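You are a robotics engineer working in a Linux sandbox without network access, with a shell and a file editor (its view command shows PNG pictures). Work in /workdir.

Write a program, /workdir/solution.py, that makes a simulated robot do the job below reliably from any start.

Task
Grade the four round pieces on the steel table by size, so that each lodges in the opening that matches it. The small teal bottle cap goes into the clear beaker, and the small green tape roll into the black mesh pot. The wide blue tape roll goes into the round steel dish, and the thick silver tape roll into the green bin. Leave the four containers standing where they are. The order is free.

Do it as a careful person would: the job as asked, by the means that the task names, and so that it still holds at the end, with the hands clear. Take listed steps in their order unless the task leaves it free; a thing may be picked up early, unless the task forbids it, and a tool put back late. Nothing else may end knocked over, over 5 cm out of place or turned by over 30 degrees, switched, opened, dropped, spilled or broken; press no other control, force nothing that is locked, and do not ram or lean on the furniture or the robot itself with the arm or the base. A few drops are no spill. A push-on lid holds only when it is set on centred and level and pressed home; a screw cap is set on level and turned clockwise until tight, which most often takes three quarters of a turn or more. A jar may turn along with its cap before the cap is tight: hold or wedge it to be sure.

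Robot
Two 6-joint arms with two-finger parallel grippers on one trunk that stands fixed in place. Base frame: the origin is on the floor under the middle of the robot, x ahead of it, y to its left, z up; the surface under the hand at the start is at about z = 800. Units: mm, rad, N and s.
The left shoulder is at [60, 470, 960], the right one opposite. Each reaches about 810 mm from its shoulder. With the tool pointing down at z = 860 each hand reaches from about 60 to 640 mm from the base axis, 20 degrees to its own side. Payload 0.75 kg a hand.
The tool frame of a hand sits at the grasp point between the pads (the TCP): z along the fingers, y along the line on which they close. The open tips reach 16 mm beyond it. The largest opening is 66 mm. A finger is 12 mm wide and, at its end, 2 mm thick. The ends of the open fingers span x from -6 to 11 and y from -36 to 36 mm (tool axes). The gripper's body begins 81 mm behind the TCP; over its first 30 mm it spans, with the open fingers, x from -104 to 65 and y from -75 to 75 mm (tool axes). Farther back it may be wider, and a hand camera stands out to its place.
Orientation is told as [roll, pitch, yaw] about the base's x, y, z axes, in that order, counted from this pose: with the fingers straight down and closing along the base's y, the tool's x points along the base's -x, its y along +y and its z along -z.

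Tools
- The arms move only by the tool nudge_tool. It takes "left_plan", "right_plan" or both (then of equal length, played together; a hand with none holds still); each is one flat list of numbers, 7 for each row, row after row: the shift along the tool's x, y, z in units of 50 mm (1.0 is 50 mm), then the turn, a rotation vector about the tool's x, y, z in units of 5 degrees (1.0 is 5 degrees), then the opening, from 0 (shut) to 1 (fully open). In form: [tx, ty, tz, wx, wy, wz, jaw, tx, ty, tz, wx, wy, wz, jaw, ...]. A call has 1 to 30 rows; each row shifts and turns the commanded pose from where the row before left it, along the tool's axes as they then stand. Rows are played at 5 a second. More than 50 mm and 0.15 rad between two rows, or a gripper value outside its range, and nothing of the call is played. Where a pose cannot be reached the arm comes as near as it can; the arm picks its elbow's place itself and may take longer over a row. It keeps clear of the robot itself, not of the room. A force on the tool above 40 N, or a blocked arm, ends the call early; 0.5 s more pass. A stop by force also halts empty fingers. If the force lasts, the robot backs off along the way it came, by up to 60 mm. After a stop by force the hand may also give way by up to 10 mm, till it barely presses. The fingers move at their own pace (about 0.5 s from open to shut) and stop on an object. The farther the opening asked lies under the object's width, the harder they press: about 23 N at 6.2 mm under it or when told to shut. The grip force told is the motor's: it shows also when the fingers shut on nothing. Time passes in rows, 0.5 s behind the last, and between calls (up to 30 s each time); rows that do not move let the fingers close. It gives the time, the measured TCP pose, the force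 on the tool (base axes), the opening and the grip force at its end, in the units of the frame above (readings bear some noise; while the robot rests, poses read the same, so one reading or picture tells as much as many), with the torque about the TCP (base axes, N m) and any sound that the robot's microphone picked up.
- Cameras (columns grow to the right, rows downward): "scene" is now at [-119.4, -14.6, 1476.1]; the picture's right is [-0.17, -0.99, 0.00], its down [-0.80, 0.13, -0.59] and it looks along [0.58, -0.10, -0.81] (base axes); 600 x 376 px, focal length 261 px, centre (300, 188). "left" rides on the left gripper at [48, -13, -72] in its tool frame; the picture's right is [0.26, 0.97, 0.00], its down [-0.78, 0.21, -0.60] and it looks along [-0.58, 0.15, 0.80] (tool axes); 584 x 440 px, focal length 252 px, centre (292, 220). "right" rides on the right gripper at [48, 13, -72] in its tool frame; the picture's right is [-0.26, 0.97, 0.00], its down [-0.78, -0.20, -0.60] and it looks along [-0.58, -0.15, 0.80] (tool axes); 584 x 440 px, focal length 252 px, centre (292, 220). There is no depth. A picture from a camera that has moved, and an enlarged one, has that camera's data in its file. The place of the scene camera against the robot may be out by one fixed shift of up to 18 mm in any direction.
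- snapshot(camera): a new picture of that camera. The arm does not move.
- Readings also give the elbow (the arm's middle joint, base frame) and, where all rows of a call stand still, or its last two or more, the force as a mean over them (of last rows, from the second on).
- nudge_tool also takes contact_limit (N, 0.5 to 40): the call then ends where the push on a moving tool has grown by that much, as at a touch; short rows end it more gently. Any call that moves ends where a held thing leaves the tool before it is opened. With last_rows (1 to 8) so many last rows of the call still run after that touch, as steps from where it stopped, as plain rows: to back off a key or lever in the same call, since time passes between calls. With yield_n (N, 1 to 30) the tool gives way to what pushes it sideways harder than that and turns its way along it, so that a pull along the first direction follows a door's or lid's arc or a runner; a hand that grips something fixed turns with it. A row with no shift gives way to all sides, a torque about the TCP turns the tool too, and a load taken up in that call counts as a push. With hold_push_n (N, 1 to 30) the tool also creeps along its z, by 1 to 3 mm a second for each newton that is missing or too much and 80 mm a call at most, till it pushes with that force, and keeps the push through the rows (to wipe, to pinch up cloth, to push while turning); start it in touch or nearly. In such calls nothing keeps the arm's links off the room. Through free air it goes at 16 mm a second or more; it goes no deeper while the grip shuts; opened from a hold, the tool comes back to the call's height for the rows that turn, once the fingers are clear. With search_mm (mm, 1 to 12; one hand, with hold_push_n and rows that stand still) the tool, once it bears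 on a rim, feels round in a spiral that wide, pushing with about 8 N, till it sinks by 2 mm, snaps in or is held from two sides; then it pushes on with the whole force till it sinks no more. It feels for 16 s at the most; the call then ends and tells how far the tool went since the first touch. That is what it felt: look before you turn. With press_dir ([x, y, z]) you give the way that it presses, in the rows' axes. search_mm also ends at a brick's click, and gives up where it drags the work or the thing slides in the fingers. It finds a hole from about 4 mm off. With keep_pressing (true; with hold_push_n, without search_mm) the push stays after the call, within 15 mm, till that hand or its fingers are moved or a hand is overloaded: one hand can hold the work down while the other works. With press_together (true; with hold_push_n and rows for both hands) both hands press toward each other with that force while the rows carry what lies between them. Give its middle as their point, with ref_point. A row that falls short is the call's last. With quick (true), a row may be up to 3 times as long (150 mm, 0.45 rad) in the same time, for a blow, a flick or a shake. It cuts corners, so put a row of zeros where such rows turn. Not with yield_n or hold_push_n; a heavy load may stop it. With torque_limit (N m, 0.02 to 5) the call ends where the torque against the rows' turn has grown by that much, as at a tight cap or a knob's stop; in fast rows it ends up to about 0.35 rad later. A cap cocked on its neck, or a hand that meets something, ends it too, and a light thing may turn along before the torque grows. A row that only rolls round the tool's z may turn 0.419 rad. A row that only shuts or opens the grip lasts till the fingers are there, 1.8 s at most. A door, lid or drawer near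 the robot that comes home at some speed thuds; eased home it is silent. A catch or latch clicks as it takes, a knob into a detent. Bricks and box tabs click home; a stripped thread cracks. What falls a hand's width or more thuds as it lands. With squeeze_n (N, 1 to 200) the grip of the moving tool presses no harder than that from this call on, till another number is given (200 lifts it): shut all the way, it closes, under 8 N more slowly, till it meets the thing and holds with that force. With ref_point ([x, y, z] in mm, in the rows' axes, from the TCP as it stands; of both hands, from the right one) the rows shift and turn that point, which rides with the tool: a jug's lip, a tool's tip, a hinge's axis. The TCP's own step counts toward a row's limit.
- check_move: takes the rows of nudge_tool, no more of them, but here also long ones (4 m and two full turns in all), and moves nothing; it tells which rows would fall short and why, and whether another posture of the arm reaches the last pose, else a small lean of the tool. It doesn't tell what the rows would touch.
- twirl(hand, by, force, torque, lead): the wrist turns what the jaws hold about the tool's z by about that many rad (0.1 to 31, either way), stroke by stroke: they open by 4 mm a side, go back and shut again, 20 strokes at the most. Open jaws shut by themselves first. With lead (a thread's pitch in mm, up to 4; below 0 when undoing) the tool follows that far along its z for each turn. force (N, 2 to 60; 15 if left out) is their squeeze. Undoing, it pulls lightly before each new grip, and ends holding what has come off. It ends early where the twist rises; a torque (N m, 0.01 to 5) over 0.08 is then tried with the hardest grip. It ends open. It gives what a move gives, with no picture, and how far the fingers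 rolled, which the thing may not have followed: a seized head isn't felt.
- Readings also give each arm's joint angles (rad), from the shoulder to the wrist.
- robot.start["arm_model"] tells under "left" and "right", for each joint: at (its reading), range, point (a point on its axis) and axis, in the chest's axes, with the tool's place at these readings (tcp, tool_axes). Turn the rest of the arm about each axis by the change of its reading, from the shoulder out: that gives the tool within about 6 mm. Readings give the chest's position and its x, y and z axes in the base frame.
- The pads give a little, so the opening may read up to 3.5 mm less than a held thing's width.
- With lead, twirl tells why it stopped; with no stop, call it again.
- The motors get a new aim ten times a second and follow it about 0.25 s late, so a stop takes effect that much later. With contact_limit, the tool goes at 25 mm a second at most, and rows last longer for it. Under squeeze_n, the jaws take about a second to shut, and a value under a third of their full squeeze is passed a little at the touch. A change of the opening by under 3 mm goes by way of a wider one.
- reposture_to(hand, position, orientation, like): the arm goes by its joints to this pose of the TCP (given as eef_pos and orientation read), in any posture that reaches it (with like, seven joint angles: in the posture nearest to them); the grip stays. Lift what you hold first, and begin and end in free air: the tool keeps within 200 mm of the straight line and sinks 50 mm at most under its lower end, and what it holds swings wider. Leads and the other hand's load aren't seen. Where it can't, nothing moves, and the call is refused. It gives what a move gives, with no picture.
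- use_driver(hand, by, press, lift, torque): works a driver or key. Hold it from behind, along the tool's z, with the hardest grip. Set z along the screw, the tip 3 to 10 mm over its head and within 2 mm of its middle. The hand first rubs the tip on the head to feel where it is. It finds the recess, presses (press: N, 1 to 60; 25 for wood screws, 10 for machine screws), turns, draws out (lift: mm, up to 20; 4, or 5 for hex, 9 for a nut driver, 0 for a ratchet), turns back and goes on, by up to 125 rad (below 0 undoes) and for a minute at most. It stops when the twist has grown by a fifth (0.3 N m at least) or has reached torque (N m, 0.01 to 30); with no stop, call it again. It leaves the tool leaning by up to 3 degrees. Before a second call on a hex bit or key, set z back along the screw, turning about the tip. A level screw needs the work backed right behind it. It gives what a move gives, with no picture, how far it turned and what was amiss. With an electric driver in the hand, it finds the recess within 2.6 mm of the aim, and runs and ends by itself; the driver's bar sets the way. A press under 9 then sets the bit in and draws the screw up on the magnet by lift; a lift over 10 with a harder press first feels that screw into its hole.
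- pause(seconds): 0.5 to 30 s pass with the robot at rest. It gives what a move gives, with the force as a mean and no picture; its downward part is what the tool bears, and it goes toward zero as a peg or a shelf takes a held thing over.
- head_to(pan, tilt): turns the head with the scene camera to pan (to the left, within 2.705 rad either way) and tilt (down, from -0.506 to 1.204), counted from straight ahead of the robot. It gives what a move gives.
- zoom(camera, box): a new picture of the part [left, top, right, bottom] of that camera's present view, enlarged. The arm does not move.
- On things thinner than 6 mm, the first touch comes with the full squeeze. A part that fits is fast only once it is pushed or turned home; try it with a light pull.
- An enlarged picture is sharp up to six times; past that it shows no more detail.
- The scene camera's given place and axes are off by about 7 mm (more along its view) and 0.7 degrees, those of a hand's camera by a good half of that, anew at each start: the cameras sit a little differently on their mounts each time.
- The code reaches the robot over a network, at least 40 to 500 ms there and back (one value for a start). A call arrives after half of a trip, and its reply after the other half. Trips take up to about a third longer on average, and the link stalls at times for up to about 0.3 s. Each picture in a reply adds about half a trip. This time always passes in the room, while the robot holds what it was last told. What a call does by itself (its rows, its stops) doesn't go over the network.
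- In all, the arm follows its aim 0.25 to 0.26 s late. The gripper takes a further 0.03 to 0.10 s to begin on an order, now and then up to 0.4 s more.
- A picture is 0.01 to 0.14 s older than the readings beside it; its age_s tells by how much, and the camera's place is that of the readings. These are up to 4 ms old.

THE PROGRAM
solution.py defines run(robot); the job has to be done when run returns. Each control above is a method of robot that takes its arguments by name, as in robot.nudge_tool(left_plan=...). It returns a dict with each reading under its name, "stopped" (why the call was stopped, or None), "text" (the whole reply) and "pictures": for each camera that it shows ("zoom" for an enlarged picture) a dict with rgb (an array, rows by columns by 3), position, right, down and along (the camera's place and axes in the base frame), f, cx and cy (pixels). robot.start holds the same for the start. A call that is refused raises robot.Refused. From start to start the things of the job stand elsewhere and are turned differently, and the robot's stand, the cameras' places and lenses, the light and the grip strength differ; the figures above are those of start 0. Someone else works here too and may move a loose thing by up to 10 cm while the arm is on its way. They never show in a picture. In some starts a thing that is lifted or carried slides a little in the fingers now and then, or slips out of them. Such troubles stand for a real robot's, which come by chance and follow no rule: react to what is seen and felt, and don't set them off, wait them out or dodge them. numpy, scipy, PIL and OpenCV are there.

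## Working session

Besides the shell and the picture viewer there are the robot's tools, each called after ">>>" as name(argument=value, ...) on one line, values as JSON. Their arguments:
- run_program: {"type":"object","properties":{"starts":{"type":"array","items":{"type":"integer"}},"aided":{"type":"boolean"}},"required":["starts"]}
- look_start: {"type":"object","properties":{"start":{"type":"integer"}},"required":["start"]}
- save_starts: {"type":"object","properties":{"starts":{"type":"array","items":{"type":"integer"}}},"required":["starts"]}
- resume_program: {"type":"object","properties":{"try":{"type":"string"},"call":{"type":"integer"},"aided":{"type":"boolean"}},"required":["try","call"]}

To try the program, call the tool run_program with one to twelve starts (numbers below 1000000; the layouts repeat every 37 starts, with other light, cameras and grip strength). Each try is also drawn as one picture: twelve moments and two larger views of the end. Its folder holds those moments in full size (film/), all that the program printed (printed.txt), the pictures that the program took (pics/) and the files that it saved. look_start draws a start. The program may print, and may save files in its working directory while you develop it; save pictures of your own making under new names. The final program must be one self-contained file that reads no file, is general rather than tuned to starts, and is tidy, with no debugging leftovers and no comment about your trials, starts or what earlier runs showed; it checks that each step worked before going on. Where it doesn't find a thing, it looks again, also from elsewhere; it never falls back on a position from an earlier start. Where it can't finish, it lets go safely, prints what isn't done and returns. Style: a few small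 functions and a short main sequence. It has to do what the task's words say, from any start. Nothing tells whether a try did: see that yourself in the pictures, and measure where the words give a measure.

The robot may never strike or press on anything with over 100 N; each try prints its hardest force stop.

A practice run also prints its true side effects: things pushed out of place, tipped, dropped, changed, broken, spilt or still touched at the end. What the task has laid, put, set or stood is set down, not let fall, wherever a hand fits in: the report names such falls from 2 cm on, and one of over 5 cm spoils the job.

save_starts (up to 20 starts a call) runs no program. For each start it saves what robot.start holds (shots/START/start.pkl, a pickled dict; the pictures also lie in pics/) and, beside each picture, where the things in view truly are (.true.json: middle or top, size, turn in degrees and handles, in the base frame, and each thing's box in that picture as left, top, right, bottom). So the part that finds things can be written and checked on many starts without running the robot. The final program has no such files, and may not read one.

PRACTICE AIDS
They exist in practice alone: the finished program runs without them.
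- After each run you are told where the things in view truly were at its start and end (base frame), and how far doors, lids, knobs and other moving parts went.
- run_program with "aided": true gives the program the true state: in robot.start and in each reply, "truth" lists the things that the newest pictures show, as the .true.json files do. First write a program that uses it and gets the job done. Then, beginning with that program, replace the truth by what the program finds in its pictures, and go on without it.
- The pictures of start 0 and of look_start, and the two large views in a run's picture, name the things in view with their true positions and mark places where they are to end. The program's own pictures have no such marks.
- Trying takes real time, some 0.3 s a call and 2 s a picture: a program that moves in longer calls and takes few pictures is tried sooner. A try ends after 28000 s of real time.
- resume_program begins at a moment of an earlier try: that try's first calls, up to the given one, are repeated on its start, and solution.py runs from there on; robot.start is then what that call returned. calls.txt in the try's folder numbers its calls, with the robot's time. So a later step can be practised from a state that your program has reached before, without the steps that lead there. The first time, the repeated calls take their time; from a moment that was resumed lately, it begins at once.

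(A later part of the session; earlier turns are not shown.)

View /tmp/a.png

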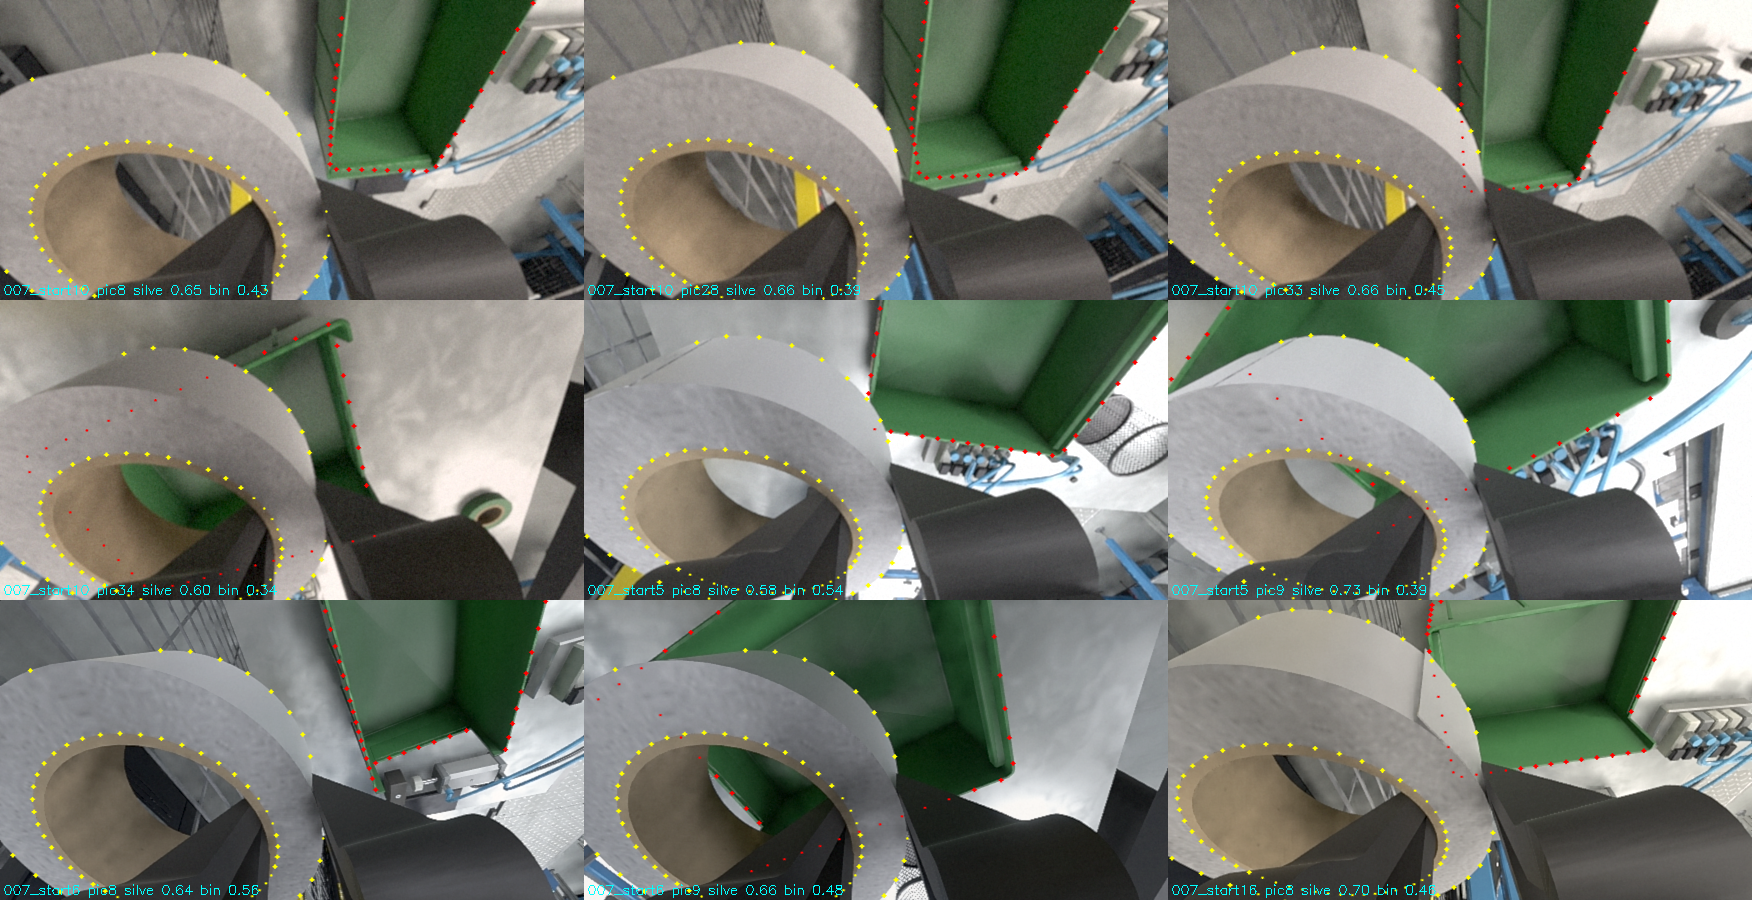

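```bash
cd /workdir; sed -n 1,380p dev/core.py
```

```text
"""Sorts the four round pieces on the table into their containers.

Things are found by fitting models of their edges to pictures: all over the table with the scene camera, then with a
hand camera while the hand comes down. Hand poses are chosen on a height map of the table. Lengths are in mm. The
origin of a thing is the middle of its top.
"""
from collections import namedtuple
from contextlib import suppress

import cv2
import numpy as np
from scipy.optimize import minimize
from scipy.spatial.transform import Rotation

TABLE = 800.0
TABLE_MIDDLE, TABLE_SPAN = np.array([490.0, -100.0]), (300, 530)
CRUISE = 965.0  # the lowest point of a travelling hand and its load
FULL_OPENING = 66.0
WRIST = 200.0  # from the TCP back to the wrist's middle
BLOCKED_FORCE = 15.0
PARTLY = 0.7  # the share of its least score that a half hidden thing has to show
TRIES = 5
UP = np.array([0.0, 0.0, 1.0])
FINGERS_DOWN = np.diag([-1.0, 1.0, -1.0])

Pose = namedtuple("Pose", "position rotation score", defaults=[0.0])
Edge = namedtuple("Edge", "points tangents face other look")
Shape = namedtuple("Shape", "outline height hollow edges step least_score")
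Job = namedtuple("Job", "container grip_radius grip_width grip_depth")

JOBS = {
    "silver roll": Job("bin", 48, 19, 22),
    "blue roll": Job("dish", 47, 17.5, 16),
    "green roll": Job("pot", 24.3, 14, 13),
    "cap": Job("beaker", 0, 39, 15),
}


class Setback(Exception):
    """A step did not work out; the table has to be looked over again."""


# ---------------------------------------------------------------- geometry

def turn(degrees):
    return Rotation.from_rotvec(np.radians(degrees)).as_matrix()


def turn_of(rotation):
    return np.degrees(Rotation.from_matrix(rotation).as_rotvec())


def hand_rotation(yaw, lean, toward):
    """Fingers down and turned by yaw, then leaned so that they point toward that bearing (degrees)."""
    return turn(lean * turn(toward * UP) @ [0, -1, 0]) @ turn(yaw * UP) @ FINGERS_DOWN


def placed(points, pose):
    return pose.position + points @ pose.rotation.T


def circle(radius, z=0.0, count=48):
    angle = np.arange(count) * 2 * np.pi / count
    return np.c_[radius * np.cos(angle), radius * np.sin(angle), np.full(count, z)]


def rectangle(x, y, z):
    return np.array([(x, y, z), (-x, y, z), (-x, -y, z), (x, -y, z)], float)


def lattice(*axes):
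    return np.stack(np.meshgrid(*axes), -1).reshape(-1, len(axes))


# ---------------------------------------------------------------- models of the things and the hand

# How an edge looks. Colours are steps in log(red / green) and log(blue / green), from outside to inside.
LINE, DARK, TEAL = ("line", 0), ("dark", 0), ("teal", 0)
GREEN, BLUE = ("colour", (-0.52, -0.48)), ("colour", (-0.24, 0.45))
CORE_ON_SILVER, CORE_ON_GREEN, CORE_ON_BLUE = ("colour", (0.12, -0.18)), ("colour", (0.64, 0.3)), ("colour", (0.36, -0.63))


def ring(radius, z, look, face=(0, 0), other=(0, 0), count=48):
    """A round edge that shows where just one of its two faces does; these are given as (outward, upward)."""
    out = circle(1, 0, count)
    normals = [a * out + b * UP for a, b in (face, other)]
    return Edge(circle(radius, z, count), np.cross(UP, out) * (face[1] * other[0] or 1), *normals, look)


def straight(start, end, face, other, look, spacing):
    """A straight edge that shows where just one of its two faces does; these are given by their normals."""
    run = np.subtract(end, start)
    count = int(np.linalg.norm(run) / spacing)
    points = start + (np.arange(count)[:, None] + 0.5) / count * run
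    tangent = run * np.sign(run @ np.cross(face, other))
    return Edge(points, *(np.tile(vector, (count, 1)) for vector in (tangent, face, other)), look)


def joined(*edges):
    return Edge(*(np.concatenate(part) for part in list(zip(*edges))[:4]), edges[0].look)


def cylinder(radius, top, foot, look, side=1):
    """The outline of a cylinder, or with side -1 of a hole."""
    return joined(ring(radius, top, look, (0, 1), (side, 0), 32), ring(radius, foot, look, (0, -1), (side, 0), 32))


def flanks(radius, height):
    facets, ridges = circle(1, 0, 20), circle(radius, 0, 40)[1::2]
    return joined(*(straight(point, point - height * UP, face, other, LINE, 14)
                    for point, face, other in zip(ridges, facets, np.roll(facets, -1, 0))))


def bin_edges():
    back, front = (0, 1, -0.03), (0, -1, -0.06)
    edges = [((-74, 116, 0), (74, 116, 0), UP, back), ((-69, 112.5, -125), (69, 112.5, -125), -UP, back),
             ((-71, -120, -61.5), (71, -120, -61.5), UP, front), ((-69, -112.5, -125), (69, -112.5, -125), -UP, front)]
    for s in (-1, 1):
        side, top_back, top_front = (s, 0, -0.04), (74 * s, 116, 0), (74 * s, -120, 0)
        foot_back, foot_front = (69 * s, 112.5, -125), (69 * s, -112.5, -125)
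        edges += [(top_back, top_front, UP, side), (foot_back, foot_front, -UP, side),
                  (top_back, foot_back, back, side), (top_front, foot_front, front, side)]
    return joined(*(straight(*edge, GREEN, 18) for edge in edges))


# In the order of searching: what is found is left out of the picture for the fainter things after it.
SHAPES = {
    "blue roll": Shape(circle(56), 25, [], [cylinder(56, 0, -25, BLUE), ring(41, 0, CORE_ON_BLUE, (0, 1))], 3, 0.4),
    "silver roll": Shape(circle(57.5), 48, [], [cylinder(57.5, 0, -48, LINE), ring(41, 0, CORE_ON_SILVER, (0, 1))], 3, 0.62),
    "green roll": Shape(circle(31, 0, 28), 19, [], [cylinder(31, 0, -19, GREEN), ring(20.6, 0, CORE_ON_GREEN, (0, 1))], 3, 0.4),
    "cap": Shape(circle(19.7, 0, 20), 24, [], [cylinder(19.5, -2, -24, TEAL), cylinder(19.5, -2, -24, LINE)], 3, 0.52),
    "bin": Shape(rectangle(75, 120, 0), 125, [rectangle(67, 110, -120)], [bin_edges()], 9, 0.4),
    "dish": Shape(circle(74), 42, [circle(r, z) for r, z in ((72, -10), (68, -20), (63, -28))],
                  [joined(ring(73.3, -0.5, LINE, count=64), ring(63, -30, LINE, (-1, 0.3)), ring(64, -31, LINE, (1, -0.3)))],
                  2.5, 0.5),
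    "pot": Shape(circle(41), 97, [circle(37, -92)],
                 [cylinder(41.3, -1, -4, DARK), cylinder(41.3, -1, -4, LINE), cylinder(37.5, -1, -4, DARK, -1),
                  cylinder(41, -90, -96, DARK)], 2.5, 0.42),
    "beaker": Shape(circle(36), 94, [circle(33.5, -90)],
                    [ring(34.6, 0, ("dark line", 1.3)), ring(34.6, 0, LINE), flanks(34.6, 94)], 2, 0.45),
}


def is_wide(name):
    return name in JOBS and JOBS[name].grip_radius > 40


def hull(name):
    shape = SHAPES[name]
    return np.vstack([shape.outline, shape.outline - shape.height * UP])


def finger(opening, side, backs):
    """The corners of a finger's cross-sections so far back from its tip, in tool axes."""
    corners = []
    for back in backs:
        inner, outer = opening / 2 + 0.085 * back, opening / 2 + min(1.56 + 0.43 * back, 26)
        near, far = 8.9 + 0.2 * back, -0.8 - 0.33 * back
        corners += [(x, side * y, 16 - back) for x, y in ((near, outer), (near, inner), (far, inner), (far, outer))]
    return np.array(corners)


def finger_edges(opening):
    edges = []
    for side in (-1, 1):
        tip, root = finger(opening, side, [0]), finger(opening, side, [40])
        edges += [(tip[0], root[0], (1, 0, 0), (0, side, 0.4)), (tip[2], root[2], (0, -side, 0), (-1, 0, 0.3)),
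                  (tip[0], tip[2], (0, -side, 0), UP)]
    return [joined(*(straight(*edge, DARK, 2) for edge in edges))]


def fingers(opening):
    return np.vstack([finger(opening, side, range(0, 61, 4)) for side in (-1, 1)])


def hand_body(sign):
    """Points on the fingers' roots, their rail, the camera and the housing, in tool axes."""
    return np.vstack([lattice([-30, 0, 27], [-36, 0, 36], [-50]),
                      lattice(np.linspace(-40, 25, 4), np.linspace(-77, 77, 9), [-78, -105]),
                      lattice([35, 62], -13 * sign + np.array([-13, 13]), [-70, -100]),
                      lattice([-120, -95, -67], [-22, 0, 22], [-88])])


# ---------------------------------------------------------------- seeing

class View:
    """A picture with its camera: brightness and colour in logs, the way its edges run, and which parts count."""

    def __init__(self, picture):
        red, green, blue = np.moveaxis(np.log(picture["rgb"].astype(np.float32) + 10), 2, 0)
        self.shades = np.dstack([(red + green + blue) / 3, red - green, blue - green])
        self.shades -= np.median(self.shades[::4, ::4], (0, 1))
        smooth = cv2.GaussianBlur(self.shades[..., 0], (0, 0), 0.6)
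        across, down = cv2.Sobel(smooth, -1, 1, 0), cv2.Sobel(smooth, -1, 0, 1)
        energy = cv2.GaussianBlur(across ** 2 + down ** 2, (0, 0), 1.5)
        self.grain = np.dstack([across ** 2 - down ** 2, 2 * across * down]) / (energy + 3 * np.median(energy) + 1e-6)[..., None]
        self.clear, self.layers = np.ones_like(red), {}
        self.origin = np.array(picture["position"], float)
        self.axes = np.array([picture["right"], picture["down"], picture["along"]], float)
        self.f = float(picture["f"])
        self.centre = np.array([picture["cx"], picture["cy"]], np.float32) - 0.5

    def area(self, points):
        """The part of the picture within the outline of these points."""
        area, local = np.zeros_like(self.clear), (points - self.origin) @ self.axes.T
        if local[:, 2].max() > 5:
            outline = cv2.convexHull(np.int32(self.centre + self.f * local[:, :2] / np.maximum(local[:, 2:], 5)))
            cv2.fillConvexPoly(area, outline, 1)
        return area

    def hide(self, area):
        self.clear, self.layers = self.clear * (1 - cv2.dilate(area, np.ones((5, 5)))), {}

    def hide_thing(self, name, pose):
        """Leaves a thing out of the picture, but not what shows through a roll."""
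        bore = max(JOBS[name].grip_radius - JOBS[name].grip_width / 2, 0) if name in JOBS else 0
        top, foot = (self.area(placed(circle(bore, z), pose)) for z in (0, -SHAPES[name].height))
        self.hide(self.area(placed(hull(name), pose)) * (1 - top * foot))

    def blur_for(self, step, position):
        """The blur in pixels that suits a search in such steps at that place; prepares the layers with it."""
        blur = round(max(0.9, 0.4 * step * self.f / np.linalg.norm(position - self.origin)), 1)
        if blur not in self.layers:
            self.layers[blur] = [np.dstack([cv2.GaussianBlur(layer, (0, 0), blur), self.clear]) for layer in (self.shades, self.grain)]
        return float(blur)


def evidence(look, layers, u, v, du, dv, reach):
    """How strongly an edge of that look shows at (u, v) across (du, dv), and whether these spots are in view."""
    kind, value = look
    shades, grain = layers
    if kind == "line":
        on = cv2.remap(grain, u, v, cv2.INTER_LINEAR)
        return on[..., 0] * (du * du - dv * dv) + on[..., 1] * 2 * du * dv, on[..., 2] > 0.9
    inside, outside = (cv2.remap(shades, u + k * du, v + k * dv, cv2.INTER_LINEAR) for k in (reach, -reach))
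    step = inside - outside
    if kind == "colour":
        red, blue = np.float32(value / np.dot(value, value))
        along = step[..., 1] * red + step[..., 2] * blue
        strength = (along - abs(step[..., 1] * blue - step[..., 2] * red)) * (along < 2.2)
    elif kind == "teal":
        inner, outer = (np.maximum(-side[..., 1] - abs(side[..., 2]), 0) for side in (inside, outside))
        strength = 1.5 * inner / (1 + 5 * outer) - 1.5 * outer
    elif kind == "dark":
        strength = -step[..., 0]
    else:
        strength = 2 * (np.minimum(inside[..., 0], outside[..., 0]) - cv2.remap(shades, u, v, cv2.INTER_LINEAR)[..., 0])
    strength = np.maximum(strength, 0)
    return strength / (strength + 0.3), np.minimum(inside[..., 3], outside[..., 3]) > 0.9


def match(view, blur, edges, positions, rotation):
    """How well the picture shows these edges at each of the positions, from 0 to about 1."""
    places = np.float32((positions - view.origin) @ view.axes.T)
    total = seen = wanted = 0
    for edge in edges:
        points, tangents, face, other = (np.float32(part @ (view.axes @ rotation).T) for part in edge[:4])
        side = np.float32(places @ face.T + (points * face).sum(1) <= 0) - (places @ other.T + (points * other).sum(1) < 0)
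        depth = np.maximum(places[:, 2:] + points[:, 2], 5)
        x, y = (places[:, :1] + points[:, 0]) / depth, (places[:, 1:2] + points[:, 1]) / depth
        du, dv = tangents[:, 1] - y * tangents[:, 2], x * tangents[:, 2] - tangents[:, 0]
        unit = side / np.sqrt(du * du + dv * dv + 1e-9)
        reach = 2 * blur + (edge.look[1] / 2 * view.f / depth if edge.look[0] == "dark line" else 0)
        u, v = view.centre[0] + view.f * x, view.centre[1] + view.f * y
        strength, clear = evidence(edge.look, view.layers[blur], u, v, du * unit, dv * unit, reach)
        total += (abs(side) * clear * strength).sum(1)
        seen += (abs(side) * clear).sum(1)
        wanted += abs(side).sum(1)
    return total / (0.75 * seen + 0.25 * wanted + 1)


def refine(view, edges, step, start, slack):
    """The best pose near the start. Slack is the likely shift, and turn in degrees about the thing's own axes."""
    free = np.diag(slack)[np.flatnonzero(slack)]
    amounts, ways = np.zeros(len(free)), np.eye(len(free))
    ways[2, :3] = 2 * (start.position - view.origin) / np.linalg.norm(start.position - view.origin)

    def moved(amounts):
        change = amounts @ free
        return start.position + change[:3], start.rotation @ turn(change[3:])

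    def cost(amounts):
        position, rotation = moved(amounts)
        return 0.005 * amounts @ amounts - match(view, blur, edges, position[None], rotation)[0]

    for size in (step, step / 3):
        blur = view.blur_for(size, start.position)
        simplex = amounts + np.vstack([np.zeros(len(free)), ways * size / 8])
        result = minimize(cost, amounts, method="Nelder-Mead", options=dict(initial_simplex=simplex, xatol=0.01, fatol=1e-3))
        amounts = result.x
    return Pose(*moved(amounts), -result.fun)


def fit(view, edges, step, guess, span, yaws=(0,), slack=(8, 8, 8, 0, 0, 0)):
    """The best pose for the edges within span of the guess: a grid search with these yaws, then refining."""
    xs, ys, zs = (np.arange(-(reach // size), reach // size + 1) * size for reach, size in zip(span, (step, step, 1.5 * step)))
    blur, starts = view.blur_for(step, guess.position), []
    for yaw, z in lattice(yaws, zs):
        positions, rotation = guess.position + lattice(xs, ys, [z]), guess.rotation @ turn(yaw * UP)
        for part in np.array_split(positions, len(positions) // 2000 + 1):
            scores = match(view, blur, edges, part, rotation)
            starts.append(Pose(part[scores.argmax()], rotation, scores.max()))
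    starts.sort(key=lambda pose: -pose.score)
    return max((refine(view, edges, step, start, slack) for start in starts[:4]), key=lambda pose: pose.score)


def locate(view, name, guess, span, any_turn=False, tilt=0, sink=8, share=1.0):
    """Where the thing is near the guess, or None if less than this share of its usual least score shows there."""
    shape = SHAPES[name]
    yaws = [0] if name != "bin" else np.arange(0, 360, 7.5) if any_turn else [-5, 0, 5]
    pose = fit(view, shape.edges, shape.step, guess, span, yaws, (8, 8, sink, tilt, tilt, 5 * (name == "bin")))
    return pose if pose.score > share * shape.least_score else None


def standing(name, xy, rotation=np.eye(3)):
    return Pose(np.array([*xy[:2], TABLE + SHAPES[name].height]), rotation)


def scene_view(robot):
    """The middle of the scene camera's view, put together from four enlarged pictures."""
    whole = robot.start["pictures"]["scene"]
    height, width = np.array(whole["rgb"].shape[:2]) * whole["f"] / 900
    tiles = [[robot.zoom(camera="scene", box=[left, top, left + width, top + height])["pictures"]["zoom"]
              for left in (whole["cx"] - width, whole["cx"])] for top in (whole["cy"] - height, whole["cy"])]
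    return View(dict(tiles[0][0], rgb=np.vstack([np.hstack([tile["rgb"] for tile in row]) for row in tiles])))


def on_table(view, name, guess, span):
    """Where the thing stands on the table by the scene camera, or None."""
    pose = locate(view, name, guess, (*span, 0), any_turn=True)
    if pose is None:
        return None
    view.hide_thing(name, pose)
    ray = pose.position - view.origin
    return pose._replace(position=view.origin + ray * (guess.position[2] - view.origin[2]) / ray[2])


def survey(robot):
    view = scene_view(robot)
    found = {name: on_table(view, name, standing(name, TABLE_MIDDLE), TABLE_SPAN) for name in SHAPES}
    return {name: pose for name, pose in found.items() if pose}


# ---------------------------------------------------------------- an arm

class Arm:
    """One arm. Its joints are soft, so every move starts from the measured pose and is repeated until it is there."""

    def __init__(self, robot, side):
        self.robot, self.side, self.sign = robot, side, 1 if side == "left" else -1
        self.shoulder = np.add(robot.start["chest position"], robot.start["arm_model"][side]["point"][1])
        self.body = hand_body(self.sign)
        self.skew, self.skew_weight = np.zeros(3), np.full(3, 0.1)  # from the hand's turn as read to its turn as seen
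        self.shift = np.zeros(3)  # from where the scene camera puts a thing to where this hand finds it
        self.mount_errors = []  # from where the camera sees the fingers to where they are read, in tool axes
        self.jaw, self.load, self.grip, self.taken_from = FULL_OPENING, None, None, None
        self.read(robot.start)
        camera = View(robot.start["pictures"][side])
        self.camera = Pose((camera.origin - self.position) @ self.rotation, camera.axes @ self.rotation)

    @property
    def heading(self):
        return turn(self.bearing(self.position - WRIST * self.read_rotation[:, 2]) * UP)

    @property
    def level(self):
        return turn(self.heading @ self.skew)

    @property
    def rotation(self):
        return self.level @ self.read_rotation

    def straighten(self, error, weight):
        """Takes a seen error of the hand's turn into a running mean, which turns along with the arm."""
        self.skew_weight += weight
        self.skew = np.clip(self.skew + weight / self.skew_weight * (turn_of(error) @ self.heading), -5, 5)

    def read(self, reply):
        self.position = np.array(reply[self.side + "_eef_pos"], float)
        self.read_rotation = Rotation.from_euler("xyz", reply[self.side + "_orientation"]).as_matrix() @ FINGERS_DOWN
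```

```bash
cd /workdir; sed -n 381,800p dev/core.py
```

```text
        self.opening = reply[self.side + "_opening"]
        self.blocked = bool(reply.get("stopped")) or reply[self.side + "_ft_force"][2] > BLOCKED_FORCE

    def play(self, rows):
        plan = [float(value) for row in rows for value in (*row, self.jaw / FULL_OPENING)]
        self.read(self.robot.nudge_tool(**{self.side + "_plan": plan}))
        if self.load and self.opening < JOBS[self.load].grip_width / 2:
            lost, self.load = self.load, None
            raise Setback(f"the {lost} slipped out of the fingers")

    def nudge(self, position, rotation, row_length=35):
        way = position - self.position
        twist = turn_of(self.rotation.T @ rotation)
        count = int(min(30, max(np.linalg.norm(way) / row_length, np.linalg.norm(twist) / 6.5) + 1))
        self.play([(*(way @ self.read_rotation @ turn(twist * row / count) / 50 / count), *(twist / 5 / count))
                   for row in range(count)])

    def move(self, position, rotation):
        for _ in range(4):
            if np.linalg.norm(position - self.position) < 6 and np.allclose(rotation, self.rotation, atol=0.03):
                break
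            self.nudge(position, rotation)

    def lower(self, position, rotation, step):
        """Comes down to the position in steps, stops where something is in the way, and tells how much is left."""
        stalls = 0
        while True:
            before = self.position[2]
            self.nudge(np.array([*position[:2], max(position[2], before - step)]), rotation, step / 2)
            stalls += self.position[2] > before - 1.5
            if self.blocked or stalls == 2 or self.position[2] < position[2] + 2:
                return self.position[2] - position[2]

    def set_jaw(self, opening):
        self.jaw = opening
        self.play(np.zeros((3, 6)))

    def load_points(self):
        return placed(hull(self.load), self.grip) if self.load else np.zeros((0, 3))

    def cruise_height(self, rotation):
        return CRUISE - (np.vstack([fingers(self.opening), self.body, self.load_points()]) @ rotation[2]).min()

    def rise(self):
        height = self.cruise_height(self.rotation)
        if self.position[2] < height - 10:
            self.move(np.array([*self.position[:2], height]), self.rotation)

    def park(self):
        self.rise()
        self.move(np.array([250, 450 * self.sign, 1120]), FINGERS_DOWN)

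    def bearing(self, position):
        return np.degrees(np.arctan2(*(position - self.shoulder)[1::-1]))

    def strain(self, positions, rotations):
        """A cost for poses near full stretch; endless beyond it and where the wrist would have to flip."""
        axis = rotations[..., 2]
        wrist = positions - WRIST * axis - self.shoulder
        distance, flat = np.linalg.norm(wrist, axis=-1), np.linalg.norm(wrist[..., :2], axis=-1)
        forearm = np.arctan2(wrist[..., 2], flat) - np.arccos(np.minimum(distance / 606, 1))
        bend = (axis * wrist)[..., :2].sum(-1) / flat * np.sin(forearm) - axis[..., 2] * np.cos(forearm)
        return np.where((distance < 586) & (bend > 0.25), 0.5 * np.maximum(distance - 560, 0), np.inf)

    def look(self):
        """A picture from this hand with the fingers and their load left out; notes how the load sits in them."""
        view = View(self.robot.snapshot(camera=self.side)["pictures"][self.side])
        self.read_rotation = view.axes.T @ self.camera.rotation
        self.position = view.origin - self.read_rotation @ self.camera.position
        tool = Pose(self.position, self.rotation)
        view.axes, view.origin = view.axes @ self.level.T, placed(self.camera.position, tool)
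        if not self.load and self.opening > 40:
            seen = fit(view, finger_edges(self.opening), 1.5, tool, (12, 12, 12))
            if seen.score > 0.45:
                self.mount_errors.append((tool.position - seen.position) @ tool.rotation)
        if self.mount_errors:
            view.origin += tool.rotation @ np.median(self.mount_errors, 0)
        for side in (-1, 1):
            view.hide(view.area(placed(finger(self.opening, side, [0, 57, 68]), tool)))
        if self.load:
            guess = Pose(placed(self.grip.position, tool), tool.rotation @ self.grip.rotation)
            seen = locate(view, self.load, guess, (9, 9, 9), tilt=8, share=PARTLY) or guess
            self.grip = Pose((seen.position - tool.position) @ tool.rotation, tool.rotation.T @ seen.rotation)
            view.hide_thing(self.load, seen)
        return view


# ---------------------------------------------------------------- choosing hand poses

class HeightMap:
    """The heights on the table, cell by square millimetre, with every thing grown sideways and upward."""
    CORNER, SIZE = np.array([-200, -1000]), (1300, 1800)

    def __init__(self, things, sideways, upward):
        heights = np.full(self.SIZE, TABLE, np.float32)
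        for name in sorted(things, key=JOBS.__contains__):
            for outline in (SHAPES[name].outline, *SHAPES[name].hollow):
                points = placed(outline, things[name])
                cv2.fillConvexPoly(heights, self.cells(points)[:, ::-1].copy(), points[:, 2].max() + upward)
        disc = np.hypot(*np.mgrid[-15:16, -15:16]) <= sideways
        self.heights = cv2.dilate(heights, np.uint8(disc))

    def cells(self, points):
        return np.int32(np.round(points[:, :2] - self.CORNER))

    def lowest(self, positions, points):
        """How low these points, given from the TCP, can come straight down with the TCP over each position."""
        stride = np.array([self.SIZE[1], 1])
        index = (self.cells(positions) @ stride)[:, None] + np.int32(np.round(points[:, :2])) @ stride
        return (self.heights.take(index, mode="clip") - points[:, 2]).max(1)


def release_opening(piece):
    """Wide enough that the piece cannot jam between the fingers as it tips."""
    job = JOBS[piece]
    return np.hypot(job.grip_width, job.grip_depth) + 4


def plan_release(arm, piece, grip, things, maps):
    """The cost, the place of the piece in its container's axes and the hand's rotation for the shortest fall."""
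    job, container = JOBS[piece], things[JOBS[piece].container]
    floor = SHAPES[job.container].hollow[-1]
    room = floor[:, :2].max(0) - SHAPES[piece].outline[:, 0].max()
    spots = lattice(np.linspace(-1, 1, 7), np.linspace(-1, 1, 7))
    centre = placed(-SHAPES[piece].height / 2 * UP, grip)
    near = np.vstack([placed(hull(piece), grip), fingers((job.grip_width + release_opening(piece)) / 2)])
    rest = container.position[2] + floor[0, 2] + SHAPES[piece].height / 2
    targets = placed(np.c_[spots * room, np.zeros(len(spots))], container)
    bearing = arm.bearing(container.position + arm.shift)
    best = (np.inf, None, None)
    for yaw, lean, toward in lattice(range(-90, 91, 15), range(0, 61, 5), range(-40, 41, 20)):
        rotation = hand_rotation(bearing + yaw, lean, bearing + toward)
        tilt = np.degrees(np.arccos(np.clip((rotation @ grip.rotation)[2, 2], -1, 1)))
        if tilt > 45 or (lean == 0 and toward != 0):
            continue
        positions = targets - rotation @ centre
        positions[:, 2] = CRUISE - (near @ rotation[2]).min()
        cost = arm.strain(positions + arm.shift * (1, 1, 0), rotation)
        if np.isinf(cost).all():
            continue
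        positions[:, 2] = np.maximum(maps[0].lowest(positions, near @ rotation.T), maps[1].lowest(positions, arm.body @ rotation.T))
        centres = positions + rotation @ centre
        cost += centres[:, 2] - rest + 4 * (spots ** 2).sum(1) + 0.03 * abs(yaw) + 0.03 * abs(toward) + 0.1 * tilt
        cost[centres[:, 2] > container.position[2] + 15] = np.inf
        if cost.min() < best[0]:
            best = (cost.min(), centres[cost.argmin()] - container.position, rotation)
    return best


def grip_pose(arm, piece, lean):
    """The piece in tool axes as the leaning fingers take it: across its middle, or by its wall beside the camera."""
    job, rotation = JOBS[piece], hand_rotation(0, lean, 0).T
    return Pose(np.array([4, arm.sign * job.grip_radius, 11]) + (job.grip_depth - 5) * rotation[:, 2], rotation)


def pick_opening(piece):
    return min(JOBS[piece].grip_width + 28, FULL_OPENING)


def height_maps(things, piece):
    """A tight map for the fingers and their load, and a roomy one for the rest of the hand."""
    others = {name: pose for name, pose in things.items() if name != piece}
    return HeightMap(others, 3.5, 0), HeightMap(others, 13, 6)


def plan_grasp(arm, piece, things):
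    """The grip and the hand's rotation that keep clear of the neighbours and suit the container best."""
    maps, top = height_maps(things, piece), things[piece].position
    bearing = arm.bearing(top + arm.shift)
    hand = np.vstack([fingers(pick_opening(piece)), arm.body])
    best = (np.inf, None, None)
    for lean in range(0, 46, 5):
        grip, options = grip_pose(arm, piece, lean), []
        for yaw in range(-105, 106, 15):
            rotation = hand_rotation(bearing + yaw, lean, bearing + yaw)
            position = top - rotation @ grip.position
            above = np.array([*position[:2], arm.cruise_height(rotation) + SHAPES[piece].height - JOBS[piece].grip_depth])
            tight, roomy = (max(0, heights.lowest(position[None], hand @ rotation.T)[0] - position[2]) for heights in maps)
            strain = arm.strain(np.array([position, above]) + arm.shift * (1, 1, 0), rotation).max()
            options.append((strain + 20 * tight + roomy + 0.05 * abs(yaw) + 0.3 * lean, rotation))
        cost, rotation = min(options, key=lambda option: option[0])
        if cost < best[0]:
            cost += plan_release(arm, piece, grip, things, maps)[0]
        if cost < best[0]:
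            best = (cost, grip, rotation)
    return best


# ---------------------------------------------------------------- steps

def view_from_above(arm, target, distance):
    """Brings the hand camera to where it sees the target past the fingers and their load, and takes a picture."""
    ray = np.array([-0.25, -0.45 * arm.sign, 1] if is_wide(arm.load) else [-0.18 if arm.load else -0.28, 0, 1])
    bearing, options = arm.bearing(target), []
    for lean in range(0, 51, 5):
        rotation = hand_rotation(bearing, lean, bearing)
        nearest, way = target - rotation @ arm.camera.position, -rotation @ ray / np.linalg.norm(ray)
        position = nearest + way * max(distance, (arm.cruise_height(rotation) - nearest[2]) / way[2])
        options.append((arm.strain(position, rotation) + 0.2 * lean, position, rotation))
    cost, position, rotation = min(options, key=lambda option: option[0])
    if np.isinf(cost):
        raise Setback(f"the {arm.side} hand cannot get a view of the place")
    arm.rise()
    arm.move(position, rotation)
    return arm.look()


def first_sight(arm, name, things):
    """Finds a thing with the hand's camera. The wide rolls and the bin also show how far the hand is askew."""
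    guess = things[name]._replace(position=things[name].position + arm.shift)
    view = view_from_above(arm, guess.position, max(160, 2.4 * SHAPES[name].outline.max()))
    weight = np.array([2, 2, 1] if name == "bin" else [1, 1, 0] if is_wide(name) else [0, 0, 0])
    seen = locate(view, name, guess, (48, 48, 24), tilt=5 * weight.any())
    if not seen:
        arm.shift = np.zeros(3)
        raise Setback(f"the {name} is not where it was seen")
    level = arm.level
    arm.straighten(guess.rotation @ seen.rotation.T, weight)
    righting = arm.level @ level.T
    seen = Pose(arm.position + righting @ (seen.position - arm.position), righting @ seen.rotation)
    arm.shift = seen.position - things[name].position
    return seen


def sight_again(arm, name, things, seen, span):
    """A closer look. Under a wide roll too little shows to tell the height by, or to be sure that the thing is gone."""
    covered = is_wide(arm.load)
    again = locate(arm.look(), name, seen, (span, span, 0 if covered else span / 2), sink=1.5 if covered else 8, share=PARTLY)
    if covered and not again:
        now = on_table(scene_view(arm.robot), name, things[name], (110, 110))
        again = None if now and np.linalg.norm(now.position - things[name].position) > 15 else seen
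    if not again:
        raise Setback(f"the {name} is no longer under the hand")
    return again


def home_in(arm, name, things, seen, rotation, offset):
    """Comes down to just over a thing, looking on the way. Offset gives the goal of the TCP from the thing's origin."""
    arm.move(np.array([*(seen.position + offset())[:2], arm.cruise_height(rotation)]), rotation)
    for gap in (40, 12, 8, 8, 8):
        height = seen.position[2] + gap - (np.vstack([fingers(arm.opening), arm.load_points()]) @ rotation[2]).min()
        goal = np.array([*(seen.position + offset())[:2], min(height, arm.position[2] + 3)])
        if arm.lower(goal, rotation, 40) > 8:
            raise Setback(f"something is in the way over the {name}")
        seen = sight_again(arm, name, things, seen, 21 if gap == 40 else 12)
        if gap < 40 and np.linalg.norm((seen.position + offset() - arm.position)[:2]) < 2.5:
            break
    return seen


def pick(arm, piece, things):
    arm.jaw = FULL_OPENING
    seen = first_sight(arm, piece, things)
    cost, grip, rotation = plan_grasp(arm, piece, things)
    if np.isinf(cost):
        raise Setback(f"the {arm.side} hand cannot take the {piece} to its container")
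    arm.jaw, offset = pick_opening(piece), -rotation @ grip.position
    seen = home_in(arm, piece, things, seen, rotation, lambda: offset)
    if arm.lower(seen.position + offset, rotation, 12) > 6:
        raise Setback(f"the fingers did not get down to the {piece}")
    arm.set_jaw(0)
    if abs(arm.opening - JOBS[piece].grip_width) > 5:
        arm.set_jaw(pick_opening(piece))
        raise Setback(f"the fingers missed the {piece}")
    arm.load, arm.grip, arm.taken_from = piece, grip, Pose(arm.position, rotation)
    arm.rise()


def let_go(arm):
    piece, arm.load = arm.load, None
    arm.set_jaw(release_opening(piece))
    arm.rise()


def put_back(arm):
    position, rotation, _ = arm.taken_from
    arm.rise()
    arm.move(np.array([*position[:2], arm.cruise_height(rotation)]), rotation)
    arm.lower(position, rotation, 12)
    let_go(arm)


def place(arm, things):
    piece, name = arm.load, JOBS[arm.load].container
    seen = first_sight(arm, name, things)
    cost, spot, rotation = plan_release(arm, piece, arm.grip, things, height_maps(things, piece))
    if np.isinf(cost):
        put_back(arm)
        raise Setback(f"the {arm.side} hand cannot reach into the {name}")

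    def offset():
        return spot - rotation @ placed(-SHAPES[piece].height / 2 * UP, arm.grip)

    seen = home_in(arm, name, things, seen, rotation, offset)
    if arm.lower(seen.position + offset(), rotation, 12) > 12:
        raise Setback(f"the {piece} did not go down into the {name}")
    if not is_wide(piece):
        sight_again(arm, name, things, seen, 9)
    let_go(arm)


def look_for(arms, name, spots):
    """Looks for a thing with the hand cameras, spot by spot, and tells where it stands as the scene camera would."""
    for spot in spots:
        guess = standing(name, spot)
        arm = min(arms, key=lambda arm: (arm.load is not None, np.linalg.norm(guess.position - arm.shoulder)))
        seen = locate(view_from_above(arm, guess.position + arm.shift, 280), name, guess, (150, 150, 18), any_turn=True)
        arm.park()
        if seen:
            return standing(name, seen.position - arm.shift, seen.rotation)
    raise Setback(f"the {name} is nowhere to be seen")


def is_sorted(arms, piece, things, fresh):
    """Whether the piece lies in its container. What the last survey missed of the two is looked for by hand."""
    container, held = JOBS[piece].container, any(arm.load for arm in arms)
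    for name in [container] if held else [container, piece]:
        if name not in fresh:
            known = [things[other].position for other in (container, name) if other in things]
            things[name] = look_for(arms, name, [*known, *lattice([360, 580], [-450, -200, 50, 280])])
    if held:
        return False
    offset = (things[piece].position - things[container].position) @ things[container].rotation
    return (abs(offset[:2]) < SHAPES[container].outline[:, :2].max(0) - 12).all()


def carry_over(arms, piece, things):
    arm = next((arm for arm in arms if arm.load), None)
    if not arm:
        arm = min(arms, key=lambda arm: plan_grasp(arm, piece, things)[0])
        pick(arm, piece, things)
    place(arm, things)


def look_over(robot, arms, things):
    """Clears the view, notes where the things are now, and tells which were seen."""
    for arm in arms:
        arm.park()
    fresh = survey(robot)
    things.update(fresh)
    return fresh


def sort_piece(robot, arms, piece, things, fresh):
    """Works on a piece till it is seen in its container. Gives the survey that showed it there, or None."""
    for attempt in range(TRIES + 1):
        try:
            fresh = fresh or look_over(robot, arms, things)
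            if is_sorted(arms, piece, things, fresh):
                return fresh
            if attempt < TRIES:
                carry_over(arms, piece, things)
        except (Setback, robot.Refused) as setback:
            print(f"Setback: {setback}.")
        fresh = None
    print(f"Not done: the {piece} is not in the {JOBS[piece].container}.")
    for arm in arms:
        with suppress(Setback, robot.Refused):
            if arm.load:
                put_back(arm)
        arm.park()
    return None


def run(robot):
    arms = [Arm(robot, side) for side in ("left", "right")]
    robot.head_to(pan=-0.15, tilt=0.85)
    things, fresh = {}, None
    for piece in JOBS:
        fresh = sort_piece(robot, arms, piece, things, fresh)
```

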